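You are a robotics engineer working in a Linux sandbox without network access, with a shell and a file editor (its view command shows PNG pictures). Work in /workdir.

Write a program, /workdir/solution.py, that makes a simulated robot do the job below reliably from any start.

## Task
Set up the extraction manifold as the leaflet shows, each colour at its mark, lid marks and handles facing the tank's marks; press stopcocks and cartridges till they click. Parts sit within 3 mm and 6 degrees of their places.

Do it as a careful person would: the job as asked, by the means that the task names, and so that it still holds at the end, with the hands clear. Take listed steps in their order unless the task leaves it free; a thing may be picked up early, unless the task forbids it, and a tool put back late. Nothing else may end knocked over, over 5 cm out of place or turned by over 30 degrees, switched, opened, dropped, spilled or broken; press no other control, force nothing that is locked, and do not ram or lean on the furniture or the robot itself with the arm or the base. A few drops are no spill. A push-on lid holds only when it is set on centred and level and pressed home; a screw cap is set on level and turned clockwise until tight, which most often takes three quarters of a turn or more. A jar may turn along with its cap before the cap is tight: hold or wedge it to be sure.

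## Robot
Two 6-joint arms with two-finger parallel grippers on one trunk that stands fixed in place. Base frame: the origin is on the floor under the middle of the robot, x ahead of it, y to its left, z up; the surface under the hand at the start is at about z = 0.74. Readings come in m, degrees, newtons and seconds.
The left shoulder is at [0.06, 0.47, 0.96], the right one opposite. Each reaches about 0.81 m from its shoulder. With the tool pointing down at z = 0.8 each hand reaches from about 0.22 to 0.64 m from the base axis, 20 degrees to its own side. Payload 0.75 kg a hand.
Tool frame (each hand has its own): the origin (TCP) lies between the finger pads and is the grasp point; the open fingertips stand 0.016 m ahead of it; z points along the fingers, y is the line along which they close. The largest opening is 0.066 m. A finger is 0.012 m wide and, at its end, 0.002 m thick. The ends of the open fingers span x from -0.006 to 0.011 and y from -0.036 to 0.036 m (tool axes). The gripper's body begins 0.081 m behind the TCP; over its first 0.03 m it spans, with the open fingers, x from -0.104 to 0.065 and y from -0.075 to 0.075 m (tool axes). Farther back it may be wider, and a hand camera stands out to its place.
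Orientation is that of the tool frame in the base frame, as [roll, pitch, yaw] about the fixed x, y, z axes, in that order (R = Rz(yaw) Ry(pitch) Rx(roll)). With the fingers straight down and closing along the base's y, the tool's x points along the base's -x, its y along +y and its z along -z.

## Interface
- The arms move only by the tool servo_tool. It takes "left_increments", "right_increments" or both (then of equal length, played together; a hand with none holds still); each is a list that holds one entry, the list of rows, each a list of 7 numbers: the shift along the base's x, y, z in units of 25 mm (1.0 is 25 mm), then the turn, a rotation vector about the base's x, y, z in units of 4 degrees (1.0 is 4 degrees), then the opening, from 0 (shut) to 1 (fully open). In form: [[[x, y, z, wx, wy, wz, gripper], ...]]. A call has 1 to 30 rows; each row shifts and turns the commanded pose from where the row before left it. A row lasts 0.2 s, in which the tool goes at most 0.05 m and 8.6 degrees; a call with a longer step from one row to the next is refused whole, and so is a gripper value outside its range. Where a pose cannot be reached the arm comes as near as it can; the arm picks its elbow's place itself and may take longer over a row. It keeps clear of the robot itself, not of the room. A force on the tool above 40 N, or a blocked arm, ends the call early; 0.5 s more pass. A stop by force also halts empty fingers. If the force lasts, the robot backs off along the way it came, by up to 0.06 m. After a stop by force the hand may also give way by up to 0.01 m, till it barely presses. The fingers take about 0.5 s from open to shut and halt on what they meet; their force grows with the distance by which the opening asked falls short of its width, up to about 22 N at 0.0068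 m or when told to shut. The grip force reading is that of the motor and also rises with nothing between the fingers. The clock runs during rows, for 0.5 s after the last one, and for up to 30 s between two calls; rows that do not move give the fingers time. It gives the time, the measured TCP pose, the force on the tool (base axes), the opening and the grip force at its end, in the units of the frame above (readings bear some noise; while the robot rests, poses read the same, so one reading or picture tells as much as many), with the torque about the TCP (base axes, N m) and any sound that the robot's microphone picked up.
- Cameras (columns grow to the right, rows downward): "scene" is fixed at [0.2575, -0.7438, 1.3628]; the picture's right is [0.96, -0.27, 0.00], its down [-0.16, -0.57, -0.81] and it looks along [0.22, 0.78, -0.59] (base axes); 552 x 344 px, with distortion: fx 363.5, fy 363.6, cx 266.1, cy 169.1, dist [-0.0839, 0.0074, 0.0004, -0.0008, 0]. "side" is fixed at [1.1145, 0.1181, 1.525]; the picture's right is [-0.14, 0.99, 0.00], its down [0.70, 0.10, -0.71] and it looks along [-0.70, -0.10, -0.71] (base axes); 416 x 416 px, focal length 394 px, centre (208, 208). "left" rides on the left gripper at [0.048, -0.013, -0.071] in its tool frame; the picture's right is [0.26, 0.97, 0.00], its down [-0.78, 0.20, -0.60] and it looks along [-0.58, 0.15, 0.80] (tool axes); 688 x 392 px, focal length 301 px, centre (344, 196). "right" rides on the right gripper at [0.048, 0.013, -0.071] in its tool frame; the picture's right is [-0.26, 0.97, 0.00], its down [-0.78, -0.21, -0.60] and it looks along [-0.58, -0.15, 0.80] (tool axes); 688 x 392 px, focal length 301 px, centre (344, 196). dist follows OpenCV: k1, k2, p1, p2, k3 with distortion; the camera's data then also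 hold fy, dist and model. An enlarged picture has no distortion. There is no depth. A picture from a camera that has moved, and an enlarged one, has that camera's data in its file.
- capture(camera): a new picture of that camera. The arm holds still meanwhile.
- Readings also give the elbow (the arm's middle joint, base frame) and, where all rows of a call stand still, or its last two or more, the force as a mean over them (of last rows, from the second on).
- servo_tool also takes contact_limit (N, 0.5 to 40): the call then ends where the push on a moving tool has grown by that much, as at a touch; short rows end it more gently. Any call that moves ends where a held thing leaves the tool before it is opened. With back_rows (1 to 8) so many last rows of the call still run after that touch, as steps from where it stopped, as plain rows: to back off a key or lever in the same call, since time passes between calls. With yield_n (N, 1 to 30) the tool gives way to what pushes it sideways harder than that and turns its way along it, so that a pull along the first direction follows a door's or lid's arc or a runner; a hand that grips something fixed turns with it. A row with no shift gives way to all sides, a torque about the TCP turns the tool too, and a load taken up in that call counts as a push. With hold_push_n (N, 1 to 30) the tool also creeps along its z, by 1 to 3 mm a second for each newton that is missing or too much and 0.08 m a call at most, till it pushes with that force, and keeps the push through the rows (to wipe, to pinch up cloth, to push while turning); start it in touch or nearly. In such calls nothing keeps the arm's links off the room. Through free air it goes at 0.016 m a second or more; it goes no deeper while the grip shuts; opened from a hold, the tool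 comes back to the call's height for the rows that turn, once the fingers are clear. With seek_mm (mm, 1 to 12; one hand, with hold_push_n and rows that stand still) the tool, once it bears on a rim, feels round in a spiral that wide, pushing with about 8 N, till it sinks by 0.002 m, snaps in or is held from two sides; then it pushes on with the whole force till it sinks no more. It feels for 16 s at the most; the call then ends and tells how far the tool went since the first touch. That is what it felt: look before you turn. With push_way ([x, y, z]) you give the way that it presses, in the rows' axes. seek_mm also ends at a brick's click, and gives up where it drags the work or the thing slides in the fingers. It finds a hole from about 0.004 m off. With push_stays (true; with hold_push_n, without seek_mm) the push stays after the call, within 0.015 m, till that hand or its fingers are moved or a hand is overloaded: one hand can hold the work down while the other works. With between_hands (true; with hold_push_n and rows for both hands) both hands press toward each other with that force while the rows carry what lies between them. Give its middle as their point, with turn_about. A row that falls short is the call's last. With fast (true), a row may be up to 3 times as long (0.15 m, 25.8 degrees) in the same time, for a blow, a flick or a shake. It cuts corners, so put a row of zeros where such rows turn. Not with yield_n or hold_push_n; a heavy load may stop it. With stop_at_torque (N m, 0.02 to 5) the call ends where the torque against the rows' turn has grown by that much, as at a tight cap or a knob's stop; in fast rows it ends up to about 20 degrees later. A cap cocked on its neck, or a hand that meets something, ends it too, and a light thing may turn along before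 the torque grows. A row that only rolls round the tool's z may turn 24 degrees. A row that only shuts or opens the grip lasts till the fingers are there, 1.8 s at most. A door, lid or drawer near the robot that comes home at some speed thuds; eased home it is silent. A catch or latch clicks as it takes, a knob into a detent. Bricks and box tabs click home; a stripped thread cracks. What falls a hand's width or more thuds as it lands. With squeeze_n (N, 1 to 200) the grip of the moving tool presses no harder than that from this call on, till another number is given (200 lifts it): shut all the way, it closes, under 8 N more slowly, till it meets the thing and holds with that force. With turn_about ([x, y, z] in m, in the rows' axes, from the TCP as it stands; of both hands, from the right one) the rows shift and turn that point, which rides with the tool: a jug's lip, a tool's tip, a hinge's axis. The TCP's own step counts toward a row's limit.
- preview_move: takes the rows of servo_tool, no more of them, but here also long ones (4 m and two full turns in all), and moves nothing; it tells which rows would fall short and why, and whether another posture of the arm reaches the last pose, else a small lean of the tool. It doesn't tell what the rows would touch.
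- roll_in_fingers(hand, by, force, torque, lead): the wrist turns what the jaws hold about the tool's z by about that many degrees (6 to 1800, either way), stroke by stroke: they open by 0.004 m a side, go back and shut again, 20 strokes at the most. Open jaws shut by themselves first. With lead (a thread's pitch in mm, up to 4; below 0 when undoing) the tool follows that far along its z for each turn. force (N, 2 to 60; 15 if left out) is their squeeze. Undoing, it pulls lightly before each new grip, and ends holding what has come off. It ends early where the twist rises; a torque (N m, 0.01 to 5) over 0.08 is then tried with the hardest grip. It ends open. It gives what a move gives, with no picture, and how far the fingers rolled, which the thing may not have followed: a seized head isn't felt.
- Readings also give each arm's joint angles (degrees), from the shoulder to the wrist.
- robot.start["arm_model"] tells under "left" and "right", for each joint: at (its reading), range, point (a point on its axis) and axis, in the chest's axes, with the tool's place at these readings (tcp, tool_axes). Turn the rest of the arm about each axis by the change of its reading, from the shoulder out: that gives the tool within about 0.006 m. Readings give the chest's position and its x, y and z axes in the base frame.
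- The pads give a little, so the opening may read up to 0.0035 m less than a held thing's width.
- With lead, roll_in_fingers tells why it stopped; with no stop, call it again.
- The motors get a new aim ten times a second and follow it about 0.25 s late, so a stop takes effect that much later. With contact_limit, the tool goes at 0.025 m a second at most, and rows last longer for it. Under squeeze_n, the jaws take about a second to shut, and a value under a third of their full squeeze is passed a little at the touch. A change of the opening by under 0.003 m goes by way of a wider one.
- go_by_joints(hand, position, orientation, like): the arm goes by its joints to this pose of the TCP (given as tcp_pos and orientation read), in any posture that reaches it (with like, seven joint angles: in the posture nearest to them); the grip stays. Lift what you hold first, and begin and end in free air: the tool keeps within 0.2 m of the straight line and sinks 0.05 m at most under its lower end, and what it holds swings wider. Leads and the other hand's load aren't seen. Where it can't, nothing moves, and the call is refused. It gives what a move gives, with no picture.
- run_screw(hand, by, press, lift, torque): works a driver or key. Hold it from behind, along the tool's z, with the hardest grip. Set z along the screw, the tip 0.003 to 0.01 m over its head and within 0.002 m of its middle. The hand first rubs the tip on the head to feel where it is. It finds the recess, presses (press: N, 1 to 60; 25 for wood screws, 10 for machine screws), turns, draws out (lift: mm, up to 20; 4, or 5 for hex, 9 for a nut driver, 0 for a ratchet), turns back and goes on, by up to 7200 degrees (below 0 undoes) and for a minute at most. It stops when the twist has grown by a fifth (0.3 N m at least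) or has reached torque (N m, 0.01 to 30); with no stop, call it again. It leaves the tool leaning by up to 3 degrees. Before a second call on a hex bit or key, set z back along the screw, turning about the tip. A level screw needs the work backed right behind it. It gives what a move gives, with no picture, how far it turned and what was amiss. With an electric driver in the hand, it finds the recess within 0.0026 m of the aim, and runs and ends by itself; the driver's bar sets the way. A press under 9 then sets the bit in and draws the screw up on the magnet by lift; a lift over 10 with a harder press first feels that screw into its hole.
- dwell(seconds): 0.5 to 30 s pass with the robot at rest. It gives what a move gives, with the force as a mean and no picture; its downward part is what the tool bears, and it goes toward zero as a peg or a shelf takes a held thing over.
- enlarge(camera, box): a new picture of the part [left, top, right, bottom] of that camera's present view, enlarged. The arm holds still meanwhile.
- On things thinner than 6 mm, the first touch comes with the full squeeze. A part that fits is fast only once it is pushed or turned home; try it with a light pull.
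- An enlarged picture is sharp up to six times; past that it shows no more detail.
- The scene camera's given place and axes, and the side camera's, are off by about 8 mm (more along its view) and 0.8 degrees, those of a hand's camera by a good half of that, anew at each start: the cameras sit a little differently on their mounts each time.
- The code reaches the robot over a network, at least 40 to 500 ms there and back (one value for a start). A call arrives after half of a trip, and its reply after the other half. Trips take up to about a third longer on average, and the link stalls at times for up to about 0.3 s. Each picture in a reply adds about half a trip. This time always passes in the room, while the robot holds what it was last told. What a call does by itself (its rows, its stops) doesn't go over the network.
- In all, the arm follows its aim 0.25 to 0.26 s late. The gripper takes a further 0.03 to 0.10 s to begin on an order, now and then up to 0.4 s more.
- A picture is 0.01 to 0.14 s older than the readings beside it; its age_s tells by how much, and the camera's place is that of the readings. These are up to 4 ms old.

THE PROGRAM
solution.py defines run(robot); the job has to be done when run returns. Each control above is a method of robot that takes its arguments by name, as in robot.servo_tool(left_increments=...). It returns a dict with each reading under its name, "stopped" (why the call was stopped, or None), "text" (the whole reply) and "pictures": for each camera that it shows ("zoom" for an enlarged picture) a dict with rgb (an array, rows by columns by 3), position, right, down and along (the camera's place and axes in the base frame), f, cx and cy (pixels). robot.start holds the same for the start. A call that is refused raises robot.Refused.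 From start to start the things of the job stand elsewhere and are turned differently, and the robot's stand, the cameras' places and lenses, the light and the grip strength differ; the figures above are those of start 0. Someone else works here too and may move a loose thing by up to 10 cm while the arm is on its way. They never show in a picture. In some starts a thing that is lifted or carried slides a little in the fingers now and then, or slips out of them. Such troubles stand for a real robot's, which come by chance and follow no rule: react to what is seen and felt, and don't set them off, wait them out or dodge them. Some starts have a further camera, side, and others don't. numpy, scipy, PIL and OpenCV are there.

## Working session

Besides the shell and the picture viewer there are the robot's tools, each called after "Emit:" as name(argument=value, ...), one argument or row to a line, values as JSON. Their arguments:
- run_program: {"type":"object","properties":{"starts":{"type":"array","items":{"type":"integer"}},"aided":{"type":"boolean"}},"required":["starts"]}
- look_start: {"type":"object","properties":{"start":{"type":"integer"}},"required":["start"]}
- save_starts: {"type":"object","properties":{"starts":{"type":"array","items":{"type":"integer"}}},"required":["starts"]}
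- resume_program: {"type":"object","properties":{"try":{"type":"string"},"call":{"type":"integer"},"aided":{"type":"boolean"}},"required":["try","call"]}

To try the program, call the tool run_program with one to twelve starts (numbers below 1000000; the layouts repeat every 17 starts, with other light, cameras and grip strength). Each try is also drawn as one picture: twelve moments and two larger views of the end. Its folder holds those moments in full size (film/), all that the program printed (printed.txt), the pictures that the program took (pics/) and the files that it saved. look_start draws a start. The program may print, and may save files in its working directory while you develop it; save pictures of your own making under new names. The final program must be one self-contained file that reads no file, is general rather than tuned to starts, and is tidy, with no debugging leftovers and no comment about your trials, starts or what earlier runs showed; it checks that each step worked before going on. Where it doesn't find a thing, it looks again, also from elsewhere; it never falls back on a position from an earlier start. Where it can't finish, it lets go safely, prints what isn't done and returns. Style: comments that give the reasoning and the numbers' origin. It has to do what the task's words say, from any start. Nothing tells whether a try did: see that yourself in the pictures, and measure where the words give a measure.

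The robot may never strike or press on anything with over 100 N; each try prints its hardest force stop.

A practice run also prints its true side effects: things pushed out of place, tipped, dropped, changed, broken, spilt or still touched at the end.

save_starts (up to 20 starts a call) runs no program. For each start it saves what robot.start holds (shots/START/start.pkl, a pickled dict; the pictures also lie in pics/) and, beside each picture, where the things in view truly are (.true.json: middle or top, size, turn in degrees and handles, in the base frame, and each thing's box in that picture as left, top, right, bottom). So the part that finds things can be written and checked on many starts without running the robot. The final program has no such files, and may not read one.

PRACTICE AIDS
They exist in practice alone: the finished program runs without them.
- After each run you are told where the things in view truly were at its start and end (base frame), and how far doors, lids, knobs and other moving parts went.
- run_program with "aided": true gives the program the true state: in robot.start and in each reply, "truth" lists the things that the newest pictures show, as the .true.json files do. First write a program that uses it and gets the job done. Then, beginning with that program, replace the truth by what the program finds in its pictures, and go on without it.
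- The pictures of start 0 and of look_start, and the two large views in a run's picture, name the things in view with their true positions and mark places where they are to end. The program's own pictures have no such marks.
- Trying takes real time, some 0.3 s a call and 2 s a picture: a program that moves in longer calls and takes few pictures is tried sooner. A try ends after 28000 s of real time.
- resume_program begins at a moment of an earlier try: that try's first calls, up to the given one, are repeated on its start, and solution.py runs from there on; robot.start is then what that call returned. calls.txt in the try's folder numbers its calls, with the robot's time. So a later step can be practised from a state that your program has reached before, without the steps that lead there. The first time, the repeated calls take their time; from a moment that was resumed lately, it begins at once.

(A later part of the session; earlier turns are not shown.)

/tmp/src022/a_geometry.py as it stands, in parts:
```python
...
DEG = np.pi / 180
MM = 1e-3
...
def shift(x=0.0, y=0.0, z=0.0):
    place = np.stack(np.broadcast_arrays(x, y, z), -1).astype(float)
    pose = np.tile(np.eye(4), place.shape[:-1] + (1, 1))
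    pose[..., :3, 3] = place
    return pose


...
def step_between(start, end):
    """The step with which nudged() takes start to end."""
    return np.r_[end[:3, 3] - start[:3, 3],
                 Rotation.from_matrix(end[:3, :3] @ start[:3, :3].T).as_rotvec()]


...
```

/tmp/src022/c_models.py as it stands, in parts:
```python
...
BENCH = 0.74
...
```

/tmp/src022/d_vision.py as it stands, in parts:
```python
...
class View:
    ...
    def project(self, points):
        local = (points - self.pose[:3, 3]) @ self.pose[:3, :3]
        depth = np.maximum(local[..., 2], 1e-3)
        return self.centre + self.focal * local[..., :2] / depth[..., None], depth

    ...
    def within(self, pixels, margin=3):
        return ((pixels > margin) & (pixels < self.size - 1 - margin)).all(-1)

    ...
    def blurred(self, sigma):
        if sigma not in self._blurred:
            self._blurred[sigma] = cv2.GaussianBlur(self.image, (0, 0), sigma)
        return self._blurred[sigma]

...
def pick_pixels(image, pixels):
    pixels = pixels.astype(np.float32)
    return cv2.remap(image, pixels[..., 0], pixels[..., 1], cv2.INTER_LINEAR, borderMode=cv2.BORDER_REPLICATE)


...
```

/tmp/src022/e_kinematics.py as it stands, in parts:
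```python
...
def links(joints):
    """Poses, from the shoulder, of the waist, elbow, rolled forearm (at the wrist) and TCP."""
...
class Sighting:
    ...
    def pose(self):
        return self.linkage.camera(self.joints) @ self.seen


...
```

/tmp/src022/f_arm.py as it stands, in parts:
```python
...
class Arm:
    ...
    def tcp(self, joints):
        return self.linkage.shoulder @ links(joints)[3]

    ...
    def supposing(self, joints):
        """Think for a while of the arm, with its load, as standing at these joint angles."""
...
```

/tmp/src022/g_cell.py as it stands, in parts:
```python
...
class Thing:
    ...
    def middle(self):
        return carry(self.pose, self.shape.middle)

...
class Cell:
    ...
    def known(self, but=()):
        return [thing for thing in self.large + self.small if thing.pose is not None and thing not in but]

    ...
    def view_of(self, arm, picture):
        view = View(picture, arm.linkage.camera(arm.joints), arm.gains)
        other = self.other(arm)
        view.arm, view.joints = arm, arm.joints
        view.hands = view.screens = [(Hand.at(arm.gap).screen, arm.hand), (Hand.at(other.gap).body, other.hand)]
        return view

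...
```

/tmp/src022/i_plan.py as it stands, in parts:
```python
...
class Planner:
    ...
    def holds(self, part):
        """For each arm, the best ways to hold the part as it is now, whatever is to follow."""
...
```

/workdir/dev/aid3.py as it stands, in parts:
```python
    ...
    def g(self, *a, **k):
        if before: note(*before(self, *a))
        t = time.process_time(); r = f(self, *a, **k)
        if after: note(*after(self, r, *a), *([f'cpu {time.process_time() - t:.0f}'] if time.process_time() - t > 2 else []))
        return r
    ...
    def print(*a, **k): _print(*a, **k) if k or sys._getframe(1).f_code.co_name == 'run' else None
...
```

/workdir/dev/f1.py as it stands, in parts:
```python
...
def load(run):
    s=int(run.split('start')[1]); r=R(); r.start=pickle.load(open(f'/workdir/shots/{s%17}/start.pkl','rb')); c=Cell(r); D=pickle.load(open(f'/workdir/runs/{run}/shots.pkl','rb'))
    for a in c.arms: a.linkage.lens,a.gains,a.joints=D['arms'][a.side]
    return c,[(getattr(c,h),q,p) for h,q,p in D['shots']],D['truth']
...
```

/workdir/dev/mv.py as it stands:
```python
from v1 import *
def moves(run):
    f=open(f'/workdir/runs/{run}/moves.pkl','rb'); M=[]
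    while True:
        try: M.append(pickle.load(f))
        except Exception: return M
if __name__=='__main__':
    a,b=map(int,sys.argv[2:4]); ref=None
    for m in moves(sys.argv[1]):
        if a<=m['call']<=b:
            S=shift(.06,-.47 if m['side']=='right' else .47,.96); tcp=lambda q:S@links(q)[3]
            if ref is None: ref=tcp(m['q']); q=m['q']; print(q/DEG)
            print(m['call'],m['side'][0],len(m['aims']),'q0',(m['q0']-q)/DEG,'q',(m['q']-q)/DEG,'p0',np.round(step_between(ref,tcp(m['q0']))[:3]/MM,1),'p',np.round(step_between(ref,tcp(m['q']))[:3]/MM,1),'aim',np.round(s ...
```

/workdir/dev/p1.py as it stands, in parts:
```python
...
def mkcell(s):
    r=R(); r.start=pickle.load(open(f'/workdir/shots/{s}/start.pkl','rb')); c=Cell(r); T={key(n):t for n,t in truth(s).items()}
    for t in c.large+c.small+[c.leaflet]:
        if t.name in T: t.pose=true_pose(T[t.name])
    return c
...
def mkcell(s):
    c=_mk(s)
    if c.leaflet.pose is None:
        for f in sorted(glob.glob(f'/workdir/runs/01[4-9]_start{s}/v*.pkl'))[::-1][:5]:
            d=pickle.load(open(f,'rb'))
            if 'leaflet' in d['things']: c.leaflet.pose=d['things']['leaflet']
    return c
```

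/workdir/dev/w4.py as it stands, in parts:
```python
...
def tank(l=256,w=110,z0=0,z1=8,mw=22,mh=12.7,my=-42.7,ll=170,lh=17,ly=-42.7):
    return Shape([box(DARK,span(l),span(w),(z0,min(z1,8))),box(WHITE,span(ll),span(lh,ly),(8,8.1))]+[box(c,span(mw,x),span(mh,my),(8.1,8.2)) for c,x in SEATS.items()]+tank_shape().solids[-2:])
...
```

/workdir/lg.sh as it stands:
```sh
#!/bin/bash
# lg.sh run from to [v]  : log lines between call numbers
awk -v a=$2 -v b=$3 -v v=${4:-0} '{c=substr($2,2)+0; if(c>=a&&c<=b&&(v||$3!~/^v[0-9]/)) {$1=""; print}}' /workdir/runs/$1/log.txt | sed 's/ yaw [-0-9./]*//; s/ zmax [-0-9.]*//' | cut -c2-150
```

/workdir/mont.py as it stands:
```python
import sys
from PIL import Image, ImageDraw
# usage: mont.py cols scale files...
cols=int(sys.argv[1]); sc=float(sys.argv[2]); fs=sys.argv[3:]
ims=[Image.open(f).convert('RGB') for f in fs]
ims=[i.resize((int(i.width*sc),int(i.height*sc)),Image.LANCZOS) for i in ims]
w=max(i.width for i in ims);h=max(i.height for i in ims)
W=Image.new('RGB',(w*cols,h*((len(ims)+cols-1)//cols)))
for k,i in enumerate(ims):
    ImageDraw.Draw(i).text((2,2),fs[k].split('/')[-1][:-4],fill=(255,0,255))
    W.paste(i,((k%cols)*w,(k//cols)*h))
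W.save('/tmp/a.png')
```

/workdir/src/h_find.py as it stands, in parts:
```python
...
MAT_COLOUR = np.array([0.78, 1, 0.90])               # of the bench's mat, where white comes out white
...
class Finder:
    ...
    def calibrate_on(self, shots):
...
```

```bash
cd /workdir/dev; cat > mv3.py <<'E'
from mv import *
for d in sorted(glob.glob(f'/workdir/runs/{sys.argv[1]}_start*')):
  run=d.split('/')[-1]
  for side in ('left','right'):
    p=None; A=[]; Y=[]; W=[]; P=[]; Q=[]
    S=shift(.06,-.47 if side=='right' else .47,.96); tcp=lambda q:S@links(q)[3]
    for m in moves(run):
        if m['side']!=side: continue
        if p is not None and np.abs(p['q']-m['q0']).max()>0:
            s=step_between(tcp(p['q']),tcp(m['q0'])); Y.append(s[:3]/MM); W.append(s[3:]/DEG); A.append(np.c_[tcp(p['q'])[:3,:3],np.eye(3)]); P.append(tcp(p['q'])[:3,3]); Q.append(p['q'])
        p=m
    Y=np.array(Y); A=np.array(A); c=np.linalg.lstsq(A.reshape(-1,6),Y.ravel(),rcond=None)[0]; r=Y-A@c
    print(run,side,len(Y),'rms',np.sqrt((Y**2).mean(0)),'res',np.sqrt((r**2).mean(0)),'med',np.median(abs(r),0),'c',c,'rot',np.median(abs(np.array(W)),0))
E
python3 mv3.py 022 | sed 's/  */ /g; s/\[ /[/g'; ls ../runs/022_start8/pics | head -4; cat ../runs/022_start8/pics/$(ls ../runs/022_start8/pics | grep json | sed -n 30p)
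```

```text
022_start1 left 99 rms [0.57 0.43 0.59] res [0.32 0.27 0.43] med [0.18 0.13 0.2 ] c [0.45 -0.2 0.88 0.39 0.27 0.81] rot [0.07 0.06 0.04]
022_start1 right 68 rms [1.46 0.65 1.13] res [0.42 0.33 0.68] med [0.16 0.13 0.3 ] c [0.9 -0.35 1.13 0.81 0.32 1.3 ] rot [0.07 0.1 0.04]
022_start10 left 60 rms [0.4 0.48 0.33] res [0.32 0.23 0.27] med [0.18 0.18 0.17] c [-0.1 0.35 0.9 -0.08 -0.43 0.7 ] rot [0.03 0.14 0.03]
022_start10 right 55 rms [0.91 0.66 0.53] res [0.29 0.27 0.32] med [0.13 0.12 0.13] c [-0.91 0.71 1.39 -0.73 -0.46 1.28] rot [0.08 0.03 0.05]
022_start11 left 145 rms [0.5 0.45 0.88] res [0.31 0.25 0.41] med [0.14 0.12 0.18] c [-0.49 -0.57 0.65 -0.46 0.54 1.05] rot [0.07 0.07 0.05]
022_start11 right 90 rms [1.16 1.64 1.26] res [0.46 0.34 0.73] med [0.23 0.2 0.39] c [-0.15 -1.28 2.01 -0.48 1.02 1.96] rot [0.05 0.07 0.06]
022_start12 left 135 rms [0.59 0.63 0.65] res [0.32 0.29 0.48] med [0.14 0.15 0.22] c [0.09 -0.68 0.97 0.28 0.34 0.9 ] rot [0.06 0.03 0.03]
022_start12 right 128 rms [0.97 0.78 0.75] res [0.28 0.27 0.49] med [0.16 0.14 0.2 ] c [0.87 -0.2 1.26 0.99 0.16 1.34] rot [0.04 0.04 0.04]
022_start14 left 51 rms [0.57 0.42 0.58] res [0.21 0.3 0.47] med [0.14 0.13 0.14] c [-0.63 -0.13 0.84 -0.47 0.36 0.72] rot [0.06 0.06 0.04]
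022_start14 right 30 rms [0.67 1.2 0.74] res [0.41 0.32 0.57] med [0.24 0.22 0.17] c [-0.41 -0.41 1.92 -0.45 0.76 1.81] rot [0.04 0.04 0.04]
022_start15 left 77 rms [0.93 0.72 0.6 ] res [0.33 0.32 0.4 ] med [0.18 0.17 0.18] c [0.78 0.14 0.86 0.54 -0.28 0.78] rot [0.09 0.08 0.03]
022_start15 right 57 rms [0.91 0.82 0.6 ] res [0.33 0.28 0.4 ] med [0.16 0.15 0.17] c [0.38 0.96 1.29 0.31 -0.82 1.37] rot [0.07 0.06 0.06]
022_start2 left 71 rms [0.59 0.49 0.55] res [0.25 0.27 0.41] med [0.15 0.12 0.17] c [0.36 -0.51 0.97 0.36 0.29 0.88] rot [0.05 0.1 0.04]
022_start2 right 47 rms [1.02 0.65 0.84] res [0.35 0.28 0.7 ] med [0.17 0.13 0.29] c [1.22 -0.03 1.73 0.95 0.1 1.58] rot [0.07 0.03 0.03]
022_start3 left 98 rms [0.47 0.73 0.97] res [0.34 0.4 0.72] med [0.17 0.15 0.21] c [-0.57 0.12 0.92 -0.52 -0.06 0.97] rot [0.08 0.06 0.04]
022_start3 right 114 rms [0.61 0.9 1.22] res [0.3 0.23 0.61] med [0.16 0.11 0.24] c [-0.94 -0.48 1.1 -0.89 0.18 1.41] rot [0.07 0.07 0.05]
022_start5 left 119 rms [0.56 0.59 0.7 ] res [0.37 0.39 0.57] med [0.16 0.14 0.22] c [-0.31 0.52 0.86 -0.41 -0.14 0.91] rot [0.05 0.09 0.05]
022_start5 right 94 rms [0.58 0.8 0.91] res [0.44 0.4 0.52] med [0.19 0.15 0.26] c [-0.71 -0.11 1.14 -0.69 0.15 1.37] rot [0.08 0.08 0.04]
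022_start8 left 81 rms [0.65 0.68 0.78] res [0.42 0.35 0.5 ] med [0.18 0.14 0.22] c [-0.25 0.6 0.76 -0.39 -0.25 1.07] rot [0.09 0.07 0.12]
022_start8 right 100 rms [1.14 1.11 1.14] res [0.24 0.3 0.46] med [0.13 0.17 0.22] c [-0.84 0.26 1.55 -1.01 -0.15 1.42] rot [0.14 0.09 0.09]
000_left.json
000_left.png
000_right.json
000_right.png
{"position": [0.2431, 0.4079, 1.176], "right": [0.4212, 0.9068, 0.0116], "down": [0.6208, -0.2976, 0.7252], "along": [0.6611, -0.2984, -0.6884], "f": 1439.0, "cx": 149.9, "cy": 739.0, "age_s": 0.062}
```

```bash
cd /workdir; cat > lc.sh <<'E'
#!/bin/bash
./lg.sh "$@" | cut -c1-125| grep -v "vantage\|bear" | sed 's/MEASURE True off/M/; s/TAP True off/T/; s/; the commanded.*//; s/stopped in row//; s/ tilt / t/' | awk '{printf "%s;", $0} END {print ""}'
E
chmod +x lc.sh; for a in "022_start2 529 600" "022_start3 516 560" "022_start5 683 745" "022_start8 319 372"; do echo "== $a"; ./lc.sh $a | sed 's/ c[0-9]* settle [^;]*;//g' | head -c 2300; echo; done
```

```text
== 022_start2 529 600
c529 M [-0.5 -0.2 0.9] ang [0.7 0.3 0.5] truly [0.3 0.1 0.6] t0;c529 RESULT green stopcock True truly [0.3 0.1 0.6] t0 cpu 7;c529 INSTALL blue stopcock;c529 PLAN blue stopcock inf;c538 settle right 5 [7.2 -1.7 12.9 1.1 -0.9 -0.8];c539 TEXT []  3 (right hand): the force on the tool passed its limit at 42 N (the readings are from after the s;c539 TROUBLE the right arm was stopped:  3 (right hand): the force on the tool passed its limit at 42 N (the re;c540 grip left 22.8 22.8 [0.7 -0.4 -0. ];c541 grip right 66.0 66.0 [0. -0.1 0. ];c542 PLAN blue stopcock inf;c547 settle right 2 [0.8 -0.5 1.7 0. -0.1 -0.4];c551 settle right 3 [-0.1 0.3 1. 0.2 0.1 0. ];c552 grip right 0.0 60.0 [-0.5 0.2 0.1];c557 grip right 66.0 66.0 [0. 0.1 0.2];c559 LOSE tank slide_tank;c598 FOUND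 lid err [6.1 -8.9 -3.2] t0.6/0;c598 PLAN blue stopcock inf;c598 TROUBLE there is no way to take the blue stopcock to its place;c599 grip left 66.0 66.0 [0.4 -0.8 0.5];c600 grip right 66.0 66.0 [0.3 0.3 0.7];c600 PLAN blue stopcock inf;c600 TROUBLE there is no way to take the blue stopcock to its place;

== 022_start3 516 560
c516 M [0.2 0.5 0.1] ang [0.9 0.2 -2.4] truly [-0. 0.6 0.6] t0;c516 RESULT green stopcock True truly [-0. 0.6 0.6] t0 cpu 9;c516 INSTALL blue stopcock;c516 PLAN blue stopcock 5.1R(4,z25 l75)(-0,z14 l135^) [426.6 3.1 1014.5];c524 settle right 3 [0.9 -0.1 0.6 0.1 -0.2 -0. ];c528 settle right 3 [-0. -0.5 1. -0. 0.2 0.2];c529 grip right 0.0 10.6 [0.4 0.6 0.2];c531 PLAN blue stopcock 3.9R(4,z27 l74)(-1,z12 l105) [426.6 3.1 1014.5];c533 TEXT ['heard: thud']  9 (right hand): the held thing left the tool;c533 TROUBLE the right arm was stopped:  9 (right hand): the held thing left the tool;c534 grip left 22.7 22.7 [0.9 0.4 0.4];c535 grip right 0.0 0.0 [0.7 -0.5 -0.9];c535 LOSE blue stopcock get_clear;c536 grip right 10.0 10.1 [1.4 0.1 -0.9];c542 FOUND blue stopcock err [8.5 -6.8 -0.1] t90.3/90;c542 PLAN blue stopcock 6.0L(4,z25 l75^)(0,z15 l180) [366.1 -11.9 1015.4] cpu 5;c548 settle left 2 [0.5 0.6 0.1 -0. -0.1 -0.2];c551 settle left 2 [-0.5 -0.3 -0.5 -0. 0. 0. ];c552 grip left 0.0 10.4 [0.3 0.5 0.1];c554 PLAN blue stopcock 5.8L(4,z25 l78^)(0,z15 l180) [366.1 -11.9 1015.4] cpu 5;c558 settle right 1 [0.9 1. -0.6 0. -0.2 -0.2];c560 settle right 1 [0.4 -0.5 1. -0.1 -0.1 -0.1];

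== 022_start5 683 745
c683 M [-0. 0. 0.4] ang [-0.5 -0.6 -0.1] truly [-0.5 0.6 0.3] t1;c683 RESULT red cartridge True truly [-0.5 0.6 0.3] t1 cpu 9;c683 INSTALL yellow cartridge;c683 PLAN yellow cartridge 3.5R(-1,z22 l85^)(2,z49 l45) [468.9 15.6 1002.9];c690 settle right 3 [0.8 -0.5 -1.1 0.1 -0.3 0.1];c694 settle right 3 [0.2 0.3 2. 0.1 0. -0. ];c695 grip right 0.0 13.7 [1.5 0.4 0.6];c697 PLAN yellow cartridge 0.8R(1,z22 l84^);c701 TEXT ['heard: thud']  14 (right hand): the held thing left the tool;c704 MEASURE False off [0.6 -0.7 49.7] ang [-0.5 -0.7 0.1] truly [-75.5 80. -167.7] t79;c704 TROUBLE the yellow cartridge has slipped in the fingers;c705 grip left 65.5 65.5 [-0.1 0.5 0. ];c706 grip right 0.0 0.0 [-0.4 -0.4 -0.3];c706 LOSE yellow cartridge get_clear;c707 grip right 10.0 10.0 [0.2 -0.2 -1.2];c745 FOUND yellow cartridge err [-3.9 -3.4 -0.9] t80.5/79;c745 PLAN yellow cartridge inf;

== 022_start8 319 372
c319 M [0.2 0.2 0.4] ang [-0.1 0.1 -0.2] truly [0.2 0.6 0. ] t0;c319 RESULT blue tube True truly [0.2 0.6 0. ] t0 cpu 5;c319 INSTALL lid;c319 PLAN lid 0.8L(3,z27 l40);c325 settle left 2 [1. -0.4 -1.5 -0. 0. 0.2];c329 settle left 3 [6. 4.6 8.2 -0.4 -0.6 0.7];c330 TEXT []  1 (left hand): the force on the tool passed its limit at 40 N (the readings are from after the st;c330 TROUBLE the left arm was stopped:  1 (left hand): the force on the tool passed its limit at 40 N (the read;c331 grip left 64.5 64.4 [-0.1 0.2 -0.1];c333 grip right 21.9 21.9 [0.2 -0.7 0.7];c333 PLAN lid 0.8L(3,z27 l40);c339 settle left 3 [1. 0.2 -0.7 0.1 -0.1 -0.1];c343 settle left 3 [5.4 3.7 8.3 -0.6 -0.6 1.2];c344 TEXT []  1 (left hand): the force on the tool passed its limit at 40 N (the readings are from after the st;c344 TROUBLE the left arm was stopped:  1 (left hand): the force on the tool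 passed its limit at 40 N (the read;c345 grip left 64.1 64.0 [-0.1 0.3 -0.1];c347 grip right 21.9 21.9 [0.5 -0.3 -0.1];c347 PLAN lid 0.8L(3,z27 l40);c352 settle left 2 [-0.9 0.8 -0.6 0.1 0. 0.1];c356 settle left 3 [-0.7 0.1 -0.1 -0. 0.2 -0. ];c357 grip left 0.0 59.3 [0.8 0.2 0.1];c359 PLAN lid -0.4L(4,z27 l40);c364 M [-4.2 3.3 52.2] ang [0.2 0.1 -1.2] truly [-4.4 2.5 52.6] t0;c368 settle left 4 [0. -0. -3.1 0.1 -0.1 -0.1];c370 M [0.4 -0. 20.4] ang [0.1 -0.3 0. ] truly [1.3 1.5 20.6] t0;
```

```bash
cd /workdir; for a in "022_start11 799 1220" "022_start12 802 1000" "022_start12 94 200" "022_start14 87 150"; do echo "== $a"; ./lc.sh $a | sed 's/c[0-9]* settle [^;]*;//g' | head -c 1500; echo; done; grep "rests yellow stop" runs/022_start12/log.txt | tail -5 | cut -c1-150; grep -n "INSTALL yellow stop" runs/022_start5/log.txt
```

```text
== 022_start11 799 1220
c799 grip right 25.6 25.6 [-1.1 -1. 0.4];c799 RESULT green cartridge False truly [18.7 -329.9 -911.7] t88 cpu 9;c799 INSTALL green stopcock;c799 PLAN green stopcock 0.4L(0,z23 l45);c807 LOSE green stopcock sight_lying;c807 TROUBLE the green stopcock is not where it was thought to be;c808 grip left 21.6 21.6 [-0.4 0.2 -0.6];c809 grip right 25.6 25.6 [-0.7 -0.6 -0.5];c814 FOUND green stopcock err [-0.2 4. 0.9] t96.2/90;c817 PLAN green stopcock 5.3L(-4,z26 l90)(0,z14 l150) [357.8 -7.4 1021.5];c829 grip left 0.0 10.8 [0. -0.2 0.1];c831 PLAN green stopcock 4.8L(-3,z26 l90)(0,z15 l180) [357.8 -7.4 1021.5];c840 grip right 0.0 11.5 [-0.4 0.2 0. ];c841 grip left 21.8 22.0 [1.8 1.2 -1.3];c844 PLAN green stopcock 2.0R(1,z11 l179)(1,z23 l45) [433.2 -11.5 1015.5];c850 grip left 0.0 11.2 [-0.2 -0.1 -0. ];c851 grip right 22.5 22.7 [1.1 -0.8 -0.7];c854 PLAN green stopcock 5.4L(0,z23 l45)(1,z14 l135^) [361.5 -8.8 1020.7];c862 grip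 right 0.0 11.5 [0.3 -0.2 0.1];c863 grip left 22.2 22.0 [1.4 1.6 1. ];c867 PLAN green stopcock 2.2R(1,z14 l139^)(3,z23 l45^) [450.2 -10.9 1008.2];c874 grip left 0.0 10.4 [-0.2 0.2 -0.1];c875 grip right 22.5 22.7 [-1.9 -0.1 0.2];c878 PLAN green stopcock 4.3L(1,z24 l41^)(1,z14 l135^) [450.2 -10.9 1008.2];c886 grip right 0.0 11.5 [-0. 0. -0.];c887 grip left 21.4 21.2 [0.1 0.3 0.5];c890 PLAN green stopcock 2.3R(-0,z13 l136^)(3,z23 l45^) [450.2 -10.9 1008.2];c901 grip left 0.0 10.4 [0.3 0.4 -0.1];c902 grip right 22.5 22.7 [0.5 0.1 1.4];c905 PLAN green stopcock 4.0L(1,z24 
== 022_start12 802 1000
c802 grip right 25.9 25.9 [0.2 -1.1 -0.5];c802 RESULT yellow cartridge False truly [-439.3 279.5 -911.7] t88 cpu 12;c802 INSTALL yellow stopcock;c831 FOUND yellow stopcock err [4. 1.1 1.2] t88.5/90;c835 PLAN yellow stopcock 4.8R(-4,z25 l75^)(-1,z14 l135^) [365.9 12.3 1014.8];c846 PLAN yellow stopcock 5.3R(-1,z26 l85)(0,z15 l165) [352.6 11.5 1014.7];c861 grip right 0.0 11.3 [-0.3 -0.9 0.2];c863 PLAN yellow stopcock 5.0R(-0,z25 l88)(-1,z13 l120^) [372.4 -0.3 1017.1];c869 grip left 0.0 11.3 [0.2 -0.1 0.1];c870 grip right 22.3 22.4 [0.9 1. 2.1];c873 PLAN yellow stopcock 2.1L(-0,z12 l116^)(2,z23 l30) [345.5 3.5 1007.3];c881 grip right 0.0 10.5 [0.1 -0.1 -0.1];c882 grip left 22.3 22.7 [-0.4 0.3 0.4];c886 PLAN yellow stopcock 4.1R(2,z23 l31)(-2,z12 l105^) [345.5 3.5 1007.3];c897 grip left 0.0 11.6 [-0.4 -0.4 0.3];c898 grip right 21.3 21.3 [0. 0.3 1.7];c901 PLAN yellow stopcock 2.2L(-2,z12 l107^)(2,z23 l45) [349.2 -2.1 998.5];c909 grip right 0.0 10.3 [-0.2 0.7 0.3];c910 grip left 22.6 22.7 [0. 0.2 0.9];c914 PLAN yellow stopcock 4.2R(2,z24 l47)(-2,z13 l120^) [349.2 -2.1 998.5];c921 grip left 0.0 11.6 [-0.5 -0.4 0.7];c922 grip right 21.3 21.3 [0.8 -0.2 0.6];c925 PLAN yellow stopcock 2.4L(-2,z14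 l124^)(2,z23 l45) [349.2 -2.1 998.5];c933 grip right 0.0 10.5 [-0.4 0.3 0.3];c934 grip left 22.6 22.7 [-0.2 0.5 1.6];c938 PLAN yellow stopcock 4.3R(1,z23 l44)(-2,z12 l105) [429.7 10.2 1005.1];c945 grip left 0.0 11.6 [1.3 0.6 0.1];c946 grip right 21.3 21.3 [-0.5 0.8 2.5];c949 PLAN yellow stopcock
== 022_start12 94 200
c94 FOUND green stopcock err [5.1 1.7 0.2] t42.1/41;c94 SURVEY tank err [5.7 1.7 0.8] t0.0/0;c94 SURVEY lid err [6.5 1. 0.1] t0.5/0;c94 SURVEY rack err [6.5 0.9 -0.5] t0.1/0;c94 SURVEY tube board err [6.5 0.6 -0.2] t0.1/0;c94 SURVEY cartridge board err [5.4 1. -0.2] t0.1/0;c94 SURVEY leaflet;c94 SURVEY red tube err [5.5 0.9 0.1] t1.0/0;c94 SURVEY yellow tube err [5.7 0.6 0.1] t0.9/0;c94 SURVEY green tube err [5.4 0.9 0.1] t0.9/0;c94 SURVEY blue tube err [5.7 0.7 0.1] t0.8/0;c94 SURVEY red stopcock err [4.5 0.8 0.2] t88.7/90;c94 SURVEY yellow stopcock err [5.4 0.7 0.7] t127.8/124;c94 SURVEY green stopcock err [5.1 1.7 0.2] t42.1/41;c94 SURVEY blue stopcock err [5.2 0.5 0.1] t91.3/90;c94 SURVEY red cartridge err [5.6 -0.1 -0.1] t88.0/88;c94 SURVEY yellow cartridge err [5.2 0.4 -0.1] t88.0/88;c94 SURVEY green cartridge err [5.1 2.4 1.3] t90.5/88;c94 SURVEY blue cartridge err [4.7 1. -0.1] t88.2/88;c94 INSTALL rack;c94 PLAN rack 0.5L(94,z78 l0);c101 grip left 0.0 11.1 [-0. 0.3 0.1];c103 PLAN rack -0.6L(94,z77 l0);c108 M [-1.9 0.5 118.5] ang [0.2 0.1 0.1] truly [2.6 1.2 119.4] t1;c112 LOSE tank measure;c112 TROUBLE the tank is not where it was;c113 grip right 65.9 65.9 [-1.1 0.4 0.4];c114 grip left 0.0 11.1 [-0.2 0.2 0.9];c126 FOUND tank err [5.8 -1.8 6.8] t0.3/0;c126 PLAN rack -0.6L(94,z77 l0);c132 M [0.2 -4.1 120.5] ang [0.2 -0.5 -0.4] truly [-2.8 0.8 121.4] t1;c136 M [0.1 -0.3 99.1] ang [0.1 -0. 0.1] truly [1.1 -0.4 100.4] t1;c143 M [-0.9 -0.2 85.8] ang [0.1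 0.5 -0.1] truly [1.
== 022_start14 87 150
c87 FOUND yellow stopcock err [1.7 1.8 0.1] t124.2/124;c87 SURVEY tank err [1. 1.9 1.1] t0.0/0;c87 SURVEY lid err [0.4 1.6 0.3] t0.1/0;c87 SURVEY rack err [-0.7 2.6 -0.3] t0.2/0;c87 SURVEY tube board err [-0.8 2.5 -0.3] t0.0/0;c87 SURVEY cartridge board err [2.6 2.4 -0.4] t0.1/0;c87 SURVEY leaflet;c87 SURVEY red tube err [-0.6 2.3 -0.1] t1.1/0;c87 SURVEY yellow tube err [-1.3 2.2 -0.1] t1.3/0;c87 SURVEY green tube err [-0.2 2.1 -0.1] t1.0/0;c87 SURVEY blue tube err [-0.9 2.3 -0.1] t1.1/0;c87 SURVEY red stopcock err [3.3 2.9 0.1] t42.5/41;c87 SURVEY yellow stopcock err [1.7 1.8 0.1] t124.2/124;c87 SURVEY green stopcock err [3.8 2.5 0.3] t125.4/124;c87 SURVEY blue stopcock err [0.7 2.4 -0.1] t122.1/124;c87 SURVEY red cartridge err [1.7 2. -0.1] t88.3/88;c87 SURVEY yellow cartridge err [2.6 2.5 -0.1] t88.1/88;c87 SURVEY green cartridge err [3.7 1.4 -0.1] t88.0/88;c87 SURVEY blue cartridge err [3.8 3.4 -0.1] t87.9/88;c87 INSTALL rack;c87 PLAN rack 1.5L(94,z79 l30);c90 LOSE rack sight_lying;c90 TROUBLE the rack is not where it was thought to be;c91 grip left 16.4 16.4 [-0.6 -0.4 -0.7];c92 grip right 66.0 66.1 [0.4 -0.4 0.2];c96 FOUND rack err [-0.6 2.9 -1.4] t0.3/0;c96 PLAN rack 1.1L(94,z79 l30);c103 grip left 0.0 11.2 [0.1 0.1 0.1];c105 PLAN rack 0.1L(94,z79 l30);c110 M [6.2 3. 121.8] ang [1.7 -1.2 1.4] truly [-2.7 7.4 117.4] t2;c118 M [1.6 -0.4 99.1] ang [-0.3 0.2 0.2] truly [-0. 2.2 96.4] t1;c127 M [7.2 -2.1 96.7] ang [0.1 -3.6 0.8] truly [1.2 5.1 93.4] t4;c133 M [6.4 -1.2 96.6
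1452s c831 v213 rests yellow stopcock m0.77 n44 err [6. 1.7 -2.1] tilt 88.5/90 yaw -126.5/18.0
1452s c835 v214 rests yellow stopcock m0.31 n54 err [-298.7 -17.2 5.4] tilt 169.3/90 yaw -120.2/18.0
1452s c835 v214 rests yellow stopcock m0.31 n54 err [-298.7 -17.2 4.6] tilt 168.8/90 yaw -122.0/18.0
1504s c846 v215 rests yellow stopcock m0.71 n56 err [5.5 1.9 0.7] tilt 90.4/90 yaw 20.7/18.0
1905s c1041 v247 rests yellow stopcock m0.70 n81 err [5.6 -0.1 0.5] tilt 40.8/41 yaw 33.3/33.0
653:775s c420 INSTALL yellow stopcock
```

```bash
cd /workdir; awk '{c=substr($2,2)+0; if(c>420&&c<=491) print}' runs/022_start5/log.txt | grep "yellow stopcock m\|PLAN\|grip" | awk '!s[$3 $2]++' | cut -d' ' -f2- | sed 's/yellow stopcock//' | cut -c1-140; ./lg.sh 022_start12 112 112 1 | head -4;  ./lg.sh 022_start14 90 90 1 | head -4; cat src/b_shapes.py | sed -n 85,150p
```

```text
c425 v95 r  m0.68 n67 [-2.2 4.6 1.3 1.9 -6.6 13.4] err [-9.3 1.2 0.4] tilt 102.6/103 yaw -38.6/-59.0
c425 PLAN  5.8R(3,z26 l90^)(-1,z15 l165^) [366.5 10. 1017.8] cpu 5
c429 v96 r  m0.64 n67 [1.8 -0.8 0.5 0.2 -0.1 -0.5] err [-7.5 0.6 0.9] tilt 102.8/103 yaw -38.8/-59.0
c433 grip right 0.0 11.5 [0.5 0.2 -0.5]
c435 v97 r  m0.56 n26 [0.3 0.6 -1.2 -0.2 0.3 0.1] err [-7.5 1.3 0.4] tilt 102.0/104 yaw -40.0/-59.0
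c435 PLAN  4.7R(3,z25 l89^) [318.4 -256.3 756.6] cpu 4
c441 grip right 22.5 22.6 [-0.8 0.1 -0.2]
c443 v98 r  m0.68 n66 [-2.2 -2.5 -0.6 2.1 -2. 1.1] err [-5.1 1.6 2.4] tilt 90.1/90 yaw -119.6/-119.0
c443 PLAN  2.1R(2,z12 l105^)(2,z23 l45) [374.5 3.4 1007.6]
c446 v99 r  m0.64 n65 [-0. 0.2 -0.1 -0. -0.1 -0.2] err [-5.1 1.8 2.3] tilt 90.2/90 yaw -119.7/-119.0
c450 grip right 0.0 11.5 [0. 0.3 0.2]
c452 v100 r  m0.61 n56 [0.5 0. -1.5 0. 0. -0.4] err [-4.5 2.6 0.9] tilt 90.4/90 yaw -119.9/-120.0
c452 PLAN  2.2R(1,z13 l105^)(2,z23 l45) [374.5 3.4 1007.6]
c455 v101 l  m0.57 n52 [-1.8 -0.1 0.3 5.9 3.5 0. ] err [-5.7 0.2 2.8] tilt 87.6/88 yaw 126.3/-64.0
c460 grip left 0.0 11.5 [-0.2 0.4 0.1]
c461 grip right 22.5 22.6 [0.4 0.2 0.5]
c464 v102 l  m0.71 n61 [0.1 0.3 0.1 1.3 -0.8 0.8] err [-5.8 0.3 2.5] tilt 89.1/88 yaw 121.4/-64.0
c464 PLAN  -0.7L(3,z23 l47) 
c469 v103 l  m0.65 n55 [0.9 -2.2 -5.3 0.1 0.2 -1.6] err [-5.5 1.4 0.5] tilt 0.6/2 yaw -99.4/-44.0
c469 v104 r  m0.42 n70 [1.5 -2.1 -5.1 2.2 -0.9 -4.5] err [-5.2 1.1 0.6] tilt 1.7/2 yaw -102.4/-44.0
c472 v105 l  m0.68 n55 [0.4 -1. -0.5 -0.6 0.1 -0.7] err [-5.5 1. 0.2] tilt 0.4/1 yaw -98.5/-43.0
c472 v106 r  m0.32 n83 [1.7 0.8 -1.1 0.7 -2.2 -3.6] err [-4.8 2.7 -0.5] tilt 2.5/1 yaw -101.3/-43.0
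c483 v107 l  m0.64 n53 [0.1 -0.3 -0.1 -0.6 -0.4 0.3] err [-5.4 1.2 0.2] tilt 1.5/2 yaw -97.4/-43.0
c483 v108 r  m0.33 n82 [0.2 -0.1 -0. -0.9 -0.4 -2.6] err [-5.3 1.7 0.3] tilt 1.8/2 yaw -100.4/-43.0
c486 grip left 21.0 21.1 [0.1 0.4 -0.8]
c488 v109 l  m0.64 n53 [1.1 -1. 0.2 -1.7 -0.9 0.4] err [-5.5 1.2 -0.2] tilt 1.9/0 yaw -97.1/-43.0
c488 v110 r  m0.45 n81 [1.2 0.6 0.6 3.5 -0.6 -3.2] err [-5.4 1.7 0.3] tilt 3.6/0 yaw -100.7/-43.0
c491 v111 l  m0.64 n40 [0. -0.2 0.1 -0.1 0.7 -1.7] err [-5.9 1.8 -0.1] tilt 0.8/0 yaw -99.1/-43.0
c491 v112 r  m0.37 n84 [0.8 -0.3 1.4 3.7 -0.9 -2.8] err [-5.5 0.8 1.2] tilt 3.7/0 yaw -100.2/-43.0
c491 PLAN green stopcock 2.3L(-1,z12 l105^)(-3,z24 l60) [372.1 -4.2 1016.4]
c112 v18 l rack m0.83 n82 [-0.4 -0. -0. -0.1 0.4 -0.1] err [6.2 0.4 -0.4] tilt 0.5/1
c112 v18 l tank m0.19 n6 [0.8 0.8 0.2 0. 0. -0.2] err [7.1 2.5 0.9] tilt 0.1/0
c112 v19 r rack m0.90 n119 [2. 1.7 -0.4 0.5 -0.1 0.2] err [8.3 1.7 -0.8] tilt 0.6/1
c112 v19 r tank m0.51 n161 [0.5 -1. 2.2 0.1 -0.2 -0.1] err [6.6 0.7 2.9] tilt 0.2/0
c90 v10 l rack m0.27 n81 [8.5 4.3 5.1 0.2 -7.5 -1.3] err [-85.1 -26.1 4.4] tilt 7.6/0
c90 LOSE rack sight_lying
c90 TROUBLE the rack is not where it was thought to be
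        low, high = [self.frame[:3, 3] + outward * r + self.frame[:3, 2] * z
                     for r, z in zip(self.radii, self.zs)]
        points = low[:, None] + (high - low)[:, None] * self.shares[:, None]
        return points.reshape(-1, 3), np.repeat(unit(high - low), len(self.shares), 0)

    def skin(self, spacing):
        low, high = self.corners.reshape(2, 16, 3)[:, ::1 if self.radii.max() > 1.3 * spacing else 2]
        shares = np.linspace(0, 1, int(np.diff(self.zs)[0] / spacing) + 2)
        return (low + (high - low) * shares[:, None, None]).reshape(-1, 3)


class Shape:
    """Several solids in one frame. Unseen ones, like glass, only count for keeping clear."""

    def __init__(self, solids, unseen=(), glazed=False):
        self.solids, self.glazed = list(solids), glazed
        self.bodies = [s for s in self.solids + list(unseen) if np.ptp(s.corners, axis=0).min() > 0.5 * MM]
        self.planes = np.concatenate([s.planes for s in self.solids]).astype(np.float32)
        self.first_plane = np.cumsum([0] + [len(s.planes) for s in self.solids])
        self.paints = np.array([s.paint for s in self.solids])
        self.corners = np.concatenate([s.corners for s in self.solids + list(unseen)])
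        self.middle = (self.corners.min(0) + self.corners.max(0)) / 2
        self.half = np.ptp(self.corners, axis=0) / 2
        self.radius = np.linalg.norm(self.corners - self.middle, axis=1).max()
        self.edges = [np.concatenate(part) for part in zip(*[s.edges for s in self.solids if not s.sunk])]

    def skin(self):
        return np.concatenate([body.skin(np.clip(self.radius / 10, 4 * MM, 12 * MM)) for body in self.bodies])

    def encloses(self, point):
        return self.glazed and (np.abs(point - self.middle) < self.half - 20 * MM).all()

    def cast(self, eye, points, shrink=0.0):
        """Where the ray from the eye to each point first meets the shape (1: at the point), and the paint."""
        normals = self.planes[:, :3]
        room = (self.planes[:, 3] - shrink - normals @ eye).astype(np.float32)[:, None]
        rate = normals @ (points - eye).astype(np.float32).T + np.float32(1e-12)
        reach = room / rate
        ins, outs = np.where(rate < 0, reach, np.float32(0)), np.where(rate > 0, reach, np.float32(1e9))
        hits = np.empty((len(self.solids), len(points)), np.float32)
        for k, (a, b) in enumerate(zip(self.first_plane, self.first_plane[1:])):
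            enter = ins[a:b].max(0)
            hits[k] = np.where(enter < outs[a:b].min(0), enter, np.inf)
            if self.solids[k].sunk:
                hits[k] -= self.solids[k].sunk / np.linalg.norm(points - eye, axis=1)
        nearest = hits.min(0)
        return nearest, np.where(np.isfinite(nearest), self.paints[hits.argmin(0)], PLAIN)

    def lines(self, eye):
        """Points and directions on all lines that may show as an edge from the eye."""
        parts = [self.edges] + [s.flanks(eye) for s in self.solids if isinstance(s, Round)]
        parts += [(s.edges[0] + s.sunk * unit(eye - s.edges[0]), s.edges[1]) for s in self.solids if s.sunk]
        return [np.concatenate(part) for part in zip(*parts)]

    def distances(self, points, far):
        """How far outside the shape each point lies (on the low side near corners), up to far."""
        out = np.full(len(points), far, np.float32)
        near = np.flatnonzero((np.abs(points - self.middle) < self.half + far).all(1))
        if len(near):
            close = points[near].T
            for body in self.bodies:
                out[near] = np.minimum(out[near], (body.planes[:, :3] @ close - body.planes[:, 3:]).max(0))
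        return out
```

```bash
cd /workdir; rm -f /tmp/a.png; d=runs/022_start5; python3 mont.py 4 0.62 $d/v100.jpg $d/v101.jpg $d/v102.jpg $d/v103.jpg $d/v104.jpg $d/v109.jpg $d/v110.jpg runs/022_start12/v019.jpg
```

```text
(no output)
```

View /tmp/a.png

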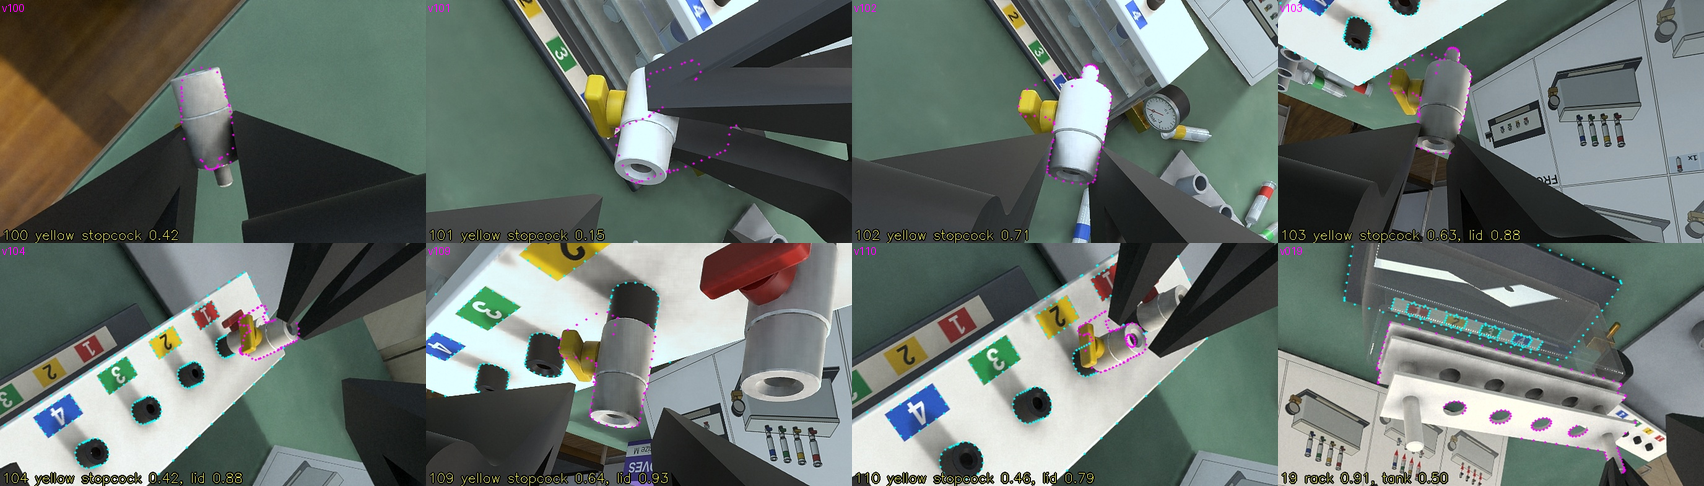

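```bash
cd /workdir/dev; cat > p6.py <<'E'
from p1 import *
for s in map(int,sys.argv[1:]):
    c=mkcell(s); P=Planner(c); 
    for t in c.known(): t.lost=False
    hc=lambda p:min((g.costs[0] for g in P.holds(p).values()),default=np.inf)
    first={p:hc(p) for p in c.stopcocks+c.cartridges}; out=[]
    for p in [c.rack]+c.tubes+[c.lid]+c.stopcocks+c.cartridges:
        if p in first:
            h=hc(p)
            if h>1.0 or first[p]>1.0: out.append(f'{p.name} {first[p]:.1f}->{h:.1f}')
        p.pose=p.base.pose@p.seat; p.seated=True
    print(s,out,flush=True)
E
export OPENBLAS_NUM_THREADS=1; (python3 p6.py 0 1 2 3 4 5 6 7 8 > /tmp/o1) & python3 p6.py 9 10 11 12 13 14 15 16 > /tmp/o2; wait; cat /tmp/o1 /tmp/o2; cat f1.py; sed -n 1,130p ../src/e_kinematics.py
```

```text
0 ['red stopcock 1.1->1.1']
1 ['yellow stopcock 1.3->1.3']
2 ['blue stopcock inf->inf']
3 ['red cartridge inf->inf']
4 []
5 ['yellow cartridge 1.6->1.6']
6 []
7 ['blue stopcock 1.2->1.2']
8 []
9 []
10 []
11 ['blue cartridge 2.7->2.7']
12 []
13 []
14 []
15 []
16 []
from p1 import *
cv2.setNumThreads(1)
def load(run):
    s=int(run.split('start')[1]); r=R(); r.start=pickle.load(open(f'/workdir/shots/{s%17}/start.pkl','rb')); c=Cell(r); D=pickle.load(open(f'/workdir/runs/{run}/shots.pkl','rb'))
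    for a in c.arms: a.linkage.lens,a.gains,a.joints=D['arms'][a.side]
    return c,[(getattr(c,h),q,p) for h,q,p in D['shots']],D['truth']
if __name__=='__main__':
  for run in sys.argv[1:]:
    c,shots,T=load(run); t0=time.process_time(); Finder(c).calibrate_on(shots)
    print(run,f'{time.process_time()-t0:.0f}s',*[f"{t.name[:4]} "+('LOST' if t.lost else str(np.r_[(t.middle-T[t.name]['centre'])/MM,wrapped(heading(t.pose[:3,0])-T[t.name]['yaw']*DEG)/DEG].round().astype(int).tolist()) if t.name in T else str(t.middle)) for t in c.large],flush=True)
# ------------------------------------------------------------------------------------------
# An arm's geometry. The lengths and ranges are those of robot.start["arm_model"]; the joints
# are counted as on the right arm: waist, shoulder, elbow, forearm roll, wrist bend, wrist roll.
# ------------------------------------------------------------------------------------------

UPPER_ARM, FOREARM, WRIST_TO_TCP = 0.30594, 0.3, 0.19974
CRANK = np.arctan2(0.06, 0.3)  # the elbow stands 60 mm ahead of the upright upper arm
# The wrist is kept bent one way: servo_tool does not take it through the straight posture.
JOINT_RANGE = np.array([[-175, -104, 2, -178, 3, -178], [175, 70, 178, 178, 126, 178]]) * DEG
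# How far each joint (rows) gives under the weight that hangs out along the upper arm, the
# forearm, the tool's z and its x (columns) when that is level; fitted to readings at rest.
SAG = np.array([[0, 0, 0, 0], [1.09, .45, .21, -.08], [0, .57, -.04, -.08], [0, 0, .89, -.06],
                [0, 0, .16, .14], [0, 0, 0, .28]]) * DEG


def links(joints):
    """Poses, from the shoulder, of the waist, elbow, rolled forearm (at the wrist) and TCP."""
    q = np.moveaxis(joints, -1, 0)
    waist = turn(2, q[0])
    elbow = waist @ turn(1, q[1] + CRANK) @ shift(z=UPPER_ARM) @ turn(1, q[2] - CRANK)
    wrist = elbow @ shift(z=FOREARM) @ turn(2, q[3])
    return waist, elbow, wrist, wrist @ turn(1, q[4]) @ turn(2, q[5]) @ shift(z=WRIST_TO_TCP)


def joint_axes(joints):
    """Direction of each joint's axis and a point on it, from the shoulder."""
    waist, elbow, wrist, tool = [link[..., :3, :] for link in links(joints)]
    return (np.stack([waist[..., 2], waist[..., 1], waist[..., 1], wrist[..., 2], wrist[..., 1], tool[..., 2]], -2),
            np.stack([waist[..., 3]] * 2 + [elbow[..., 3]] + [wrist[..., 3]] * 3, -2))


def sag(joints):
    """How far beyond its aim each joint comes to rest under the arm's weight."""
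    _, elbow, _, tool = [link[..., :3, :] for link in links(joints)]
    levers = np.stack([unit(elbow[..., 3]), elbow[..., 2], tool[..., 2], tool[..., 0]], -2)
    return np.sum(joint_axes(joints)[0] * cross(SAG @ levers, -UP), -1)


def posture(tool):
    """Joint angles for TCP poses (from the shoulder); NaN out of reach."""
    wrist = tool[..., :3, 3] - WRIST_TO_TCP * tool[..., :3, 2]
    far = np.linalg.norm(wrist, axis=-1)
    with np.errstate(invalid="ignore"):
        slope = np.arccos(wrist[..., 2] / far)
        upper = slope - np.arccos((UPPER_ARM ** 2 + far ** 2 - FOREARM ** 2) / (2 * UPPER_ARM * far))
        fore = slope + np.arccos((FOREARM ** 2 + far ** 2 - UPPER_ARM ** 2) / (2 * FOREARM * far))
    rest = inverse(turn(2, heading(wrist)) @ turn(1, fore)) @ tool
    return np.stack([heading(wrist), upper - CRANK, fore - upper + CRANK, heading(rest[..., 2]),
                     np.arccos(np.clip(rest[..., 2, 2], -1, 1)), np.arctan2(rest[..., 2, 1], -rest[..., 2, 0])], -1)


class Linkage:
    """Where an arm's fingertips and camera truly are for given readings of its joints.

    errors holds the offsets of the six joints, the step of the shoulder's mounting and that of
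    the hand on the wrist. They are found at each start from pictures of the things on the bench.
    """
    # Their spread: readings are 2 to 6 degrees off in all, mostly in the wrist; a hand camera 0.5.
    SPREAD = np.r_[np.array([1, 0.6, 0.6, 2.5, 2, 2.5]) * DEG, np.repeat([2 * MM, 0.4 * DEG, 1.5 * MM, 0.5 * DEG], 3)]

    def __init__(self, shoulder, lens):
        self.shoulder = shoulder
        self.lens = lens  # the camera in the hand's frame
        self.set_errors(np.zeros(18))

    def set_errors(self, errors):
        self.errors = errors
        self.base = nudged(self.shoulder, errors[6:12])
        self.tips = nudged(FINGERTIPS, errors[12:])

    def hand(self, joints):
        return self.base @ links(joints + self.errors[:6])[3] @ self.tips

    def camera(self, joints):
        return self.hand(joints) @ self.lens

    def posture(self, hand):
        return posture(inverse(self.base) @ hand @ inverse(self.tips)) - self.errors[:6]

    def rates(self, joints, origin):
        """How a pose at the origin, which rides with the hand, steps with each of the errors."""
        axes, points = joint_axes(joints + self.errors[:6])
        columns = [twists(axes @ self.base[:3, :3].T, carry(self.base, points), origin)]
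        for frame in (self.base, self.hand(joints)):
            columns += [np.r_[frame[:3, :3], np.zeros((3, 3))], twists(frame[:3, :3].T, frame[:3, 3], origin)]
        return np.hstack(columns)


class Sighting:
    """A fit of a thing at rest, kept as its pose in the camera that saw it."""

    def __init__(self, linkage, joints, camera, thing, fit):
        self.linkage, self.joints, self.thing = linkage, joints, thing
        self.seen = inverse(camera) @ fit.pose
        self.information = fit.verdict(0.4 * MM)[1]  # the joints have that much play

    def pose(self):
        return self.linkage.camera(self.joints) @ self.seen


def calibrate(linkages, sightings):
    """Find the arms' errors and the things' poses with which all sightings agree best."""
    things = list(dict.fromkeys(s.thing for s in sightings))
    size = 18 * len(linkages) + 6 * len(things)
    own = {linkage: np.arange(18) + 18 * k for k, linkage in enumerate(linkages)}
    own.update({thing: np.arange(6) + size - 6 * (k + 1) for k, thing in enumerate(things)})
    for slack in (1e4, 1e3, 200, 50, 20, 12, 12, 12):  # wrong fits and moved things lose their say by degrees
        information, pull = np.zeros((size, size)), np.zeros(size)
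        for linkage in linkages:
            information[own[linkage], own[linkage]] += linkage.SPREAD ** -2
            pull[own[linkage]] -= linkage.errors / linkage.SPREAD ** 2
        for thing in things:
            expected, prior = thing.resting()
            information[np.ix_(own[thing], own[thing])] += prior
            pull[own[thing]] += prior @ step_between(thing.pose, expected)
        for s in sightings:
            pose = s.pose()
            miss = step_between(pose, s.thing.pose)
            rates = np.c_[s.linkage.rates(s.joints, pose[:3, 3]), -np.eye(6)]
            weighted = rates.T @ s.information / (1 + miss @ s.information @ miss / slack)
            both = np.r_[own[s.linkage], own[s.thing]]
            information[np.ix_(both, both)] += weighted @ rates
            pull[both] += weighted @ miss
        step = np.linalg.solve(information, pull)
        for linkage in linkages:
            linkage.set_errors(linkage.errors + step[own[linkage]])
        for thing in things:
            thing.pose = nudged(thing.pose, step[own[thing]])
```

```bash
cd /workdir/dev; cat > f2.py <<'E'
from f1 import *
ims=[]
for run in sys.argv[1:]:
    c,shots,T=load(run); Finder(c).calibrate_on(shots)
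    g=np.stack(np.meshgrid(np.arange(0,1.1,.01),np.arange(-.9,.9,.01),[BENCH],indexing='ij'),-1)[:,:,0]
    votes=np.zeros(g.shape[:2])
    for arm,q,p in shots:
        with arm.supposing(q): v=c.view_of(arm,p)
        px,_=v.project(g); rgb=pick_pixels(v.blurred(1.5),px)
        votes+=v.within(px)&(np.abs(rgb/(rgb[...,1:2]+1)-MAT_COLOUR).max(2)<.09)
    im=cv2.cvtColor(np.uint8(np.clip(votes*60,0,255)),cv2.COLOR_GRAY2BGR)
    n,lab,st,_=cv2.connectedComponentsWithStats(np.uint8(votes>=2)); k=1+st[1:,4].argmax()
    cv2.polylines(im,[cv2.convexHull(np.argwhere(lab==k)[:,::-1].astype(np.int32))],True,(0,0,255)); ims.append(im[::-1,::-1]); print(run,g[lab==k].min(0),g[lab==k].max(0),c.leaflet.pose[:2,3] if c.leaflet.pose is not None else None,c.tank.middle[:2])
cv2.imwrite('/tmp/a.png',cv2.resize(np.vstack([np.hstack(ims[i:i+3]) for i in range(0,len(ims),3)]),None,fx=2,fy=2))
E
rm -f /tmp/a.png; python3 f2.py 022_start1 022_start10 022_start11 022_start12 022_start3 022_start14
```

```text
022_start1 [ 0.2  -0.51  0.74] [1.08 0.5  0.74] [ 0.74 -0.02] [ 0.47 -0.02]
022_start10 [ 0.09 -0.45  0.74] [0.95 0.56 0.74] [0.7  0.01] [0.36 0.04]
022_start11 [ 0.3  -0.4   0.74] [1.09 0.69 0.74] [0.84 0.13] [0.61 0.1 ]
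022_start12 [ 0.2  -0.45  0.74] [1.03 0.56 0.74] [0.75 0.01] [0.47 0.04]
022_start3 [ 0.3  -0.57  0.74] [1.07 0.44 0.74] [ 0.84 -0.09] [ 0.57 -0.06]
022_start14 [ 0.25 -0.5   0.74] [1.04 0.5  0.74] [ 0.79 -0.03] [ 0.56 -0.03]
```

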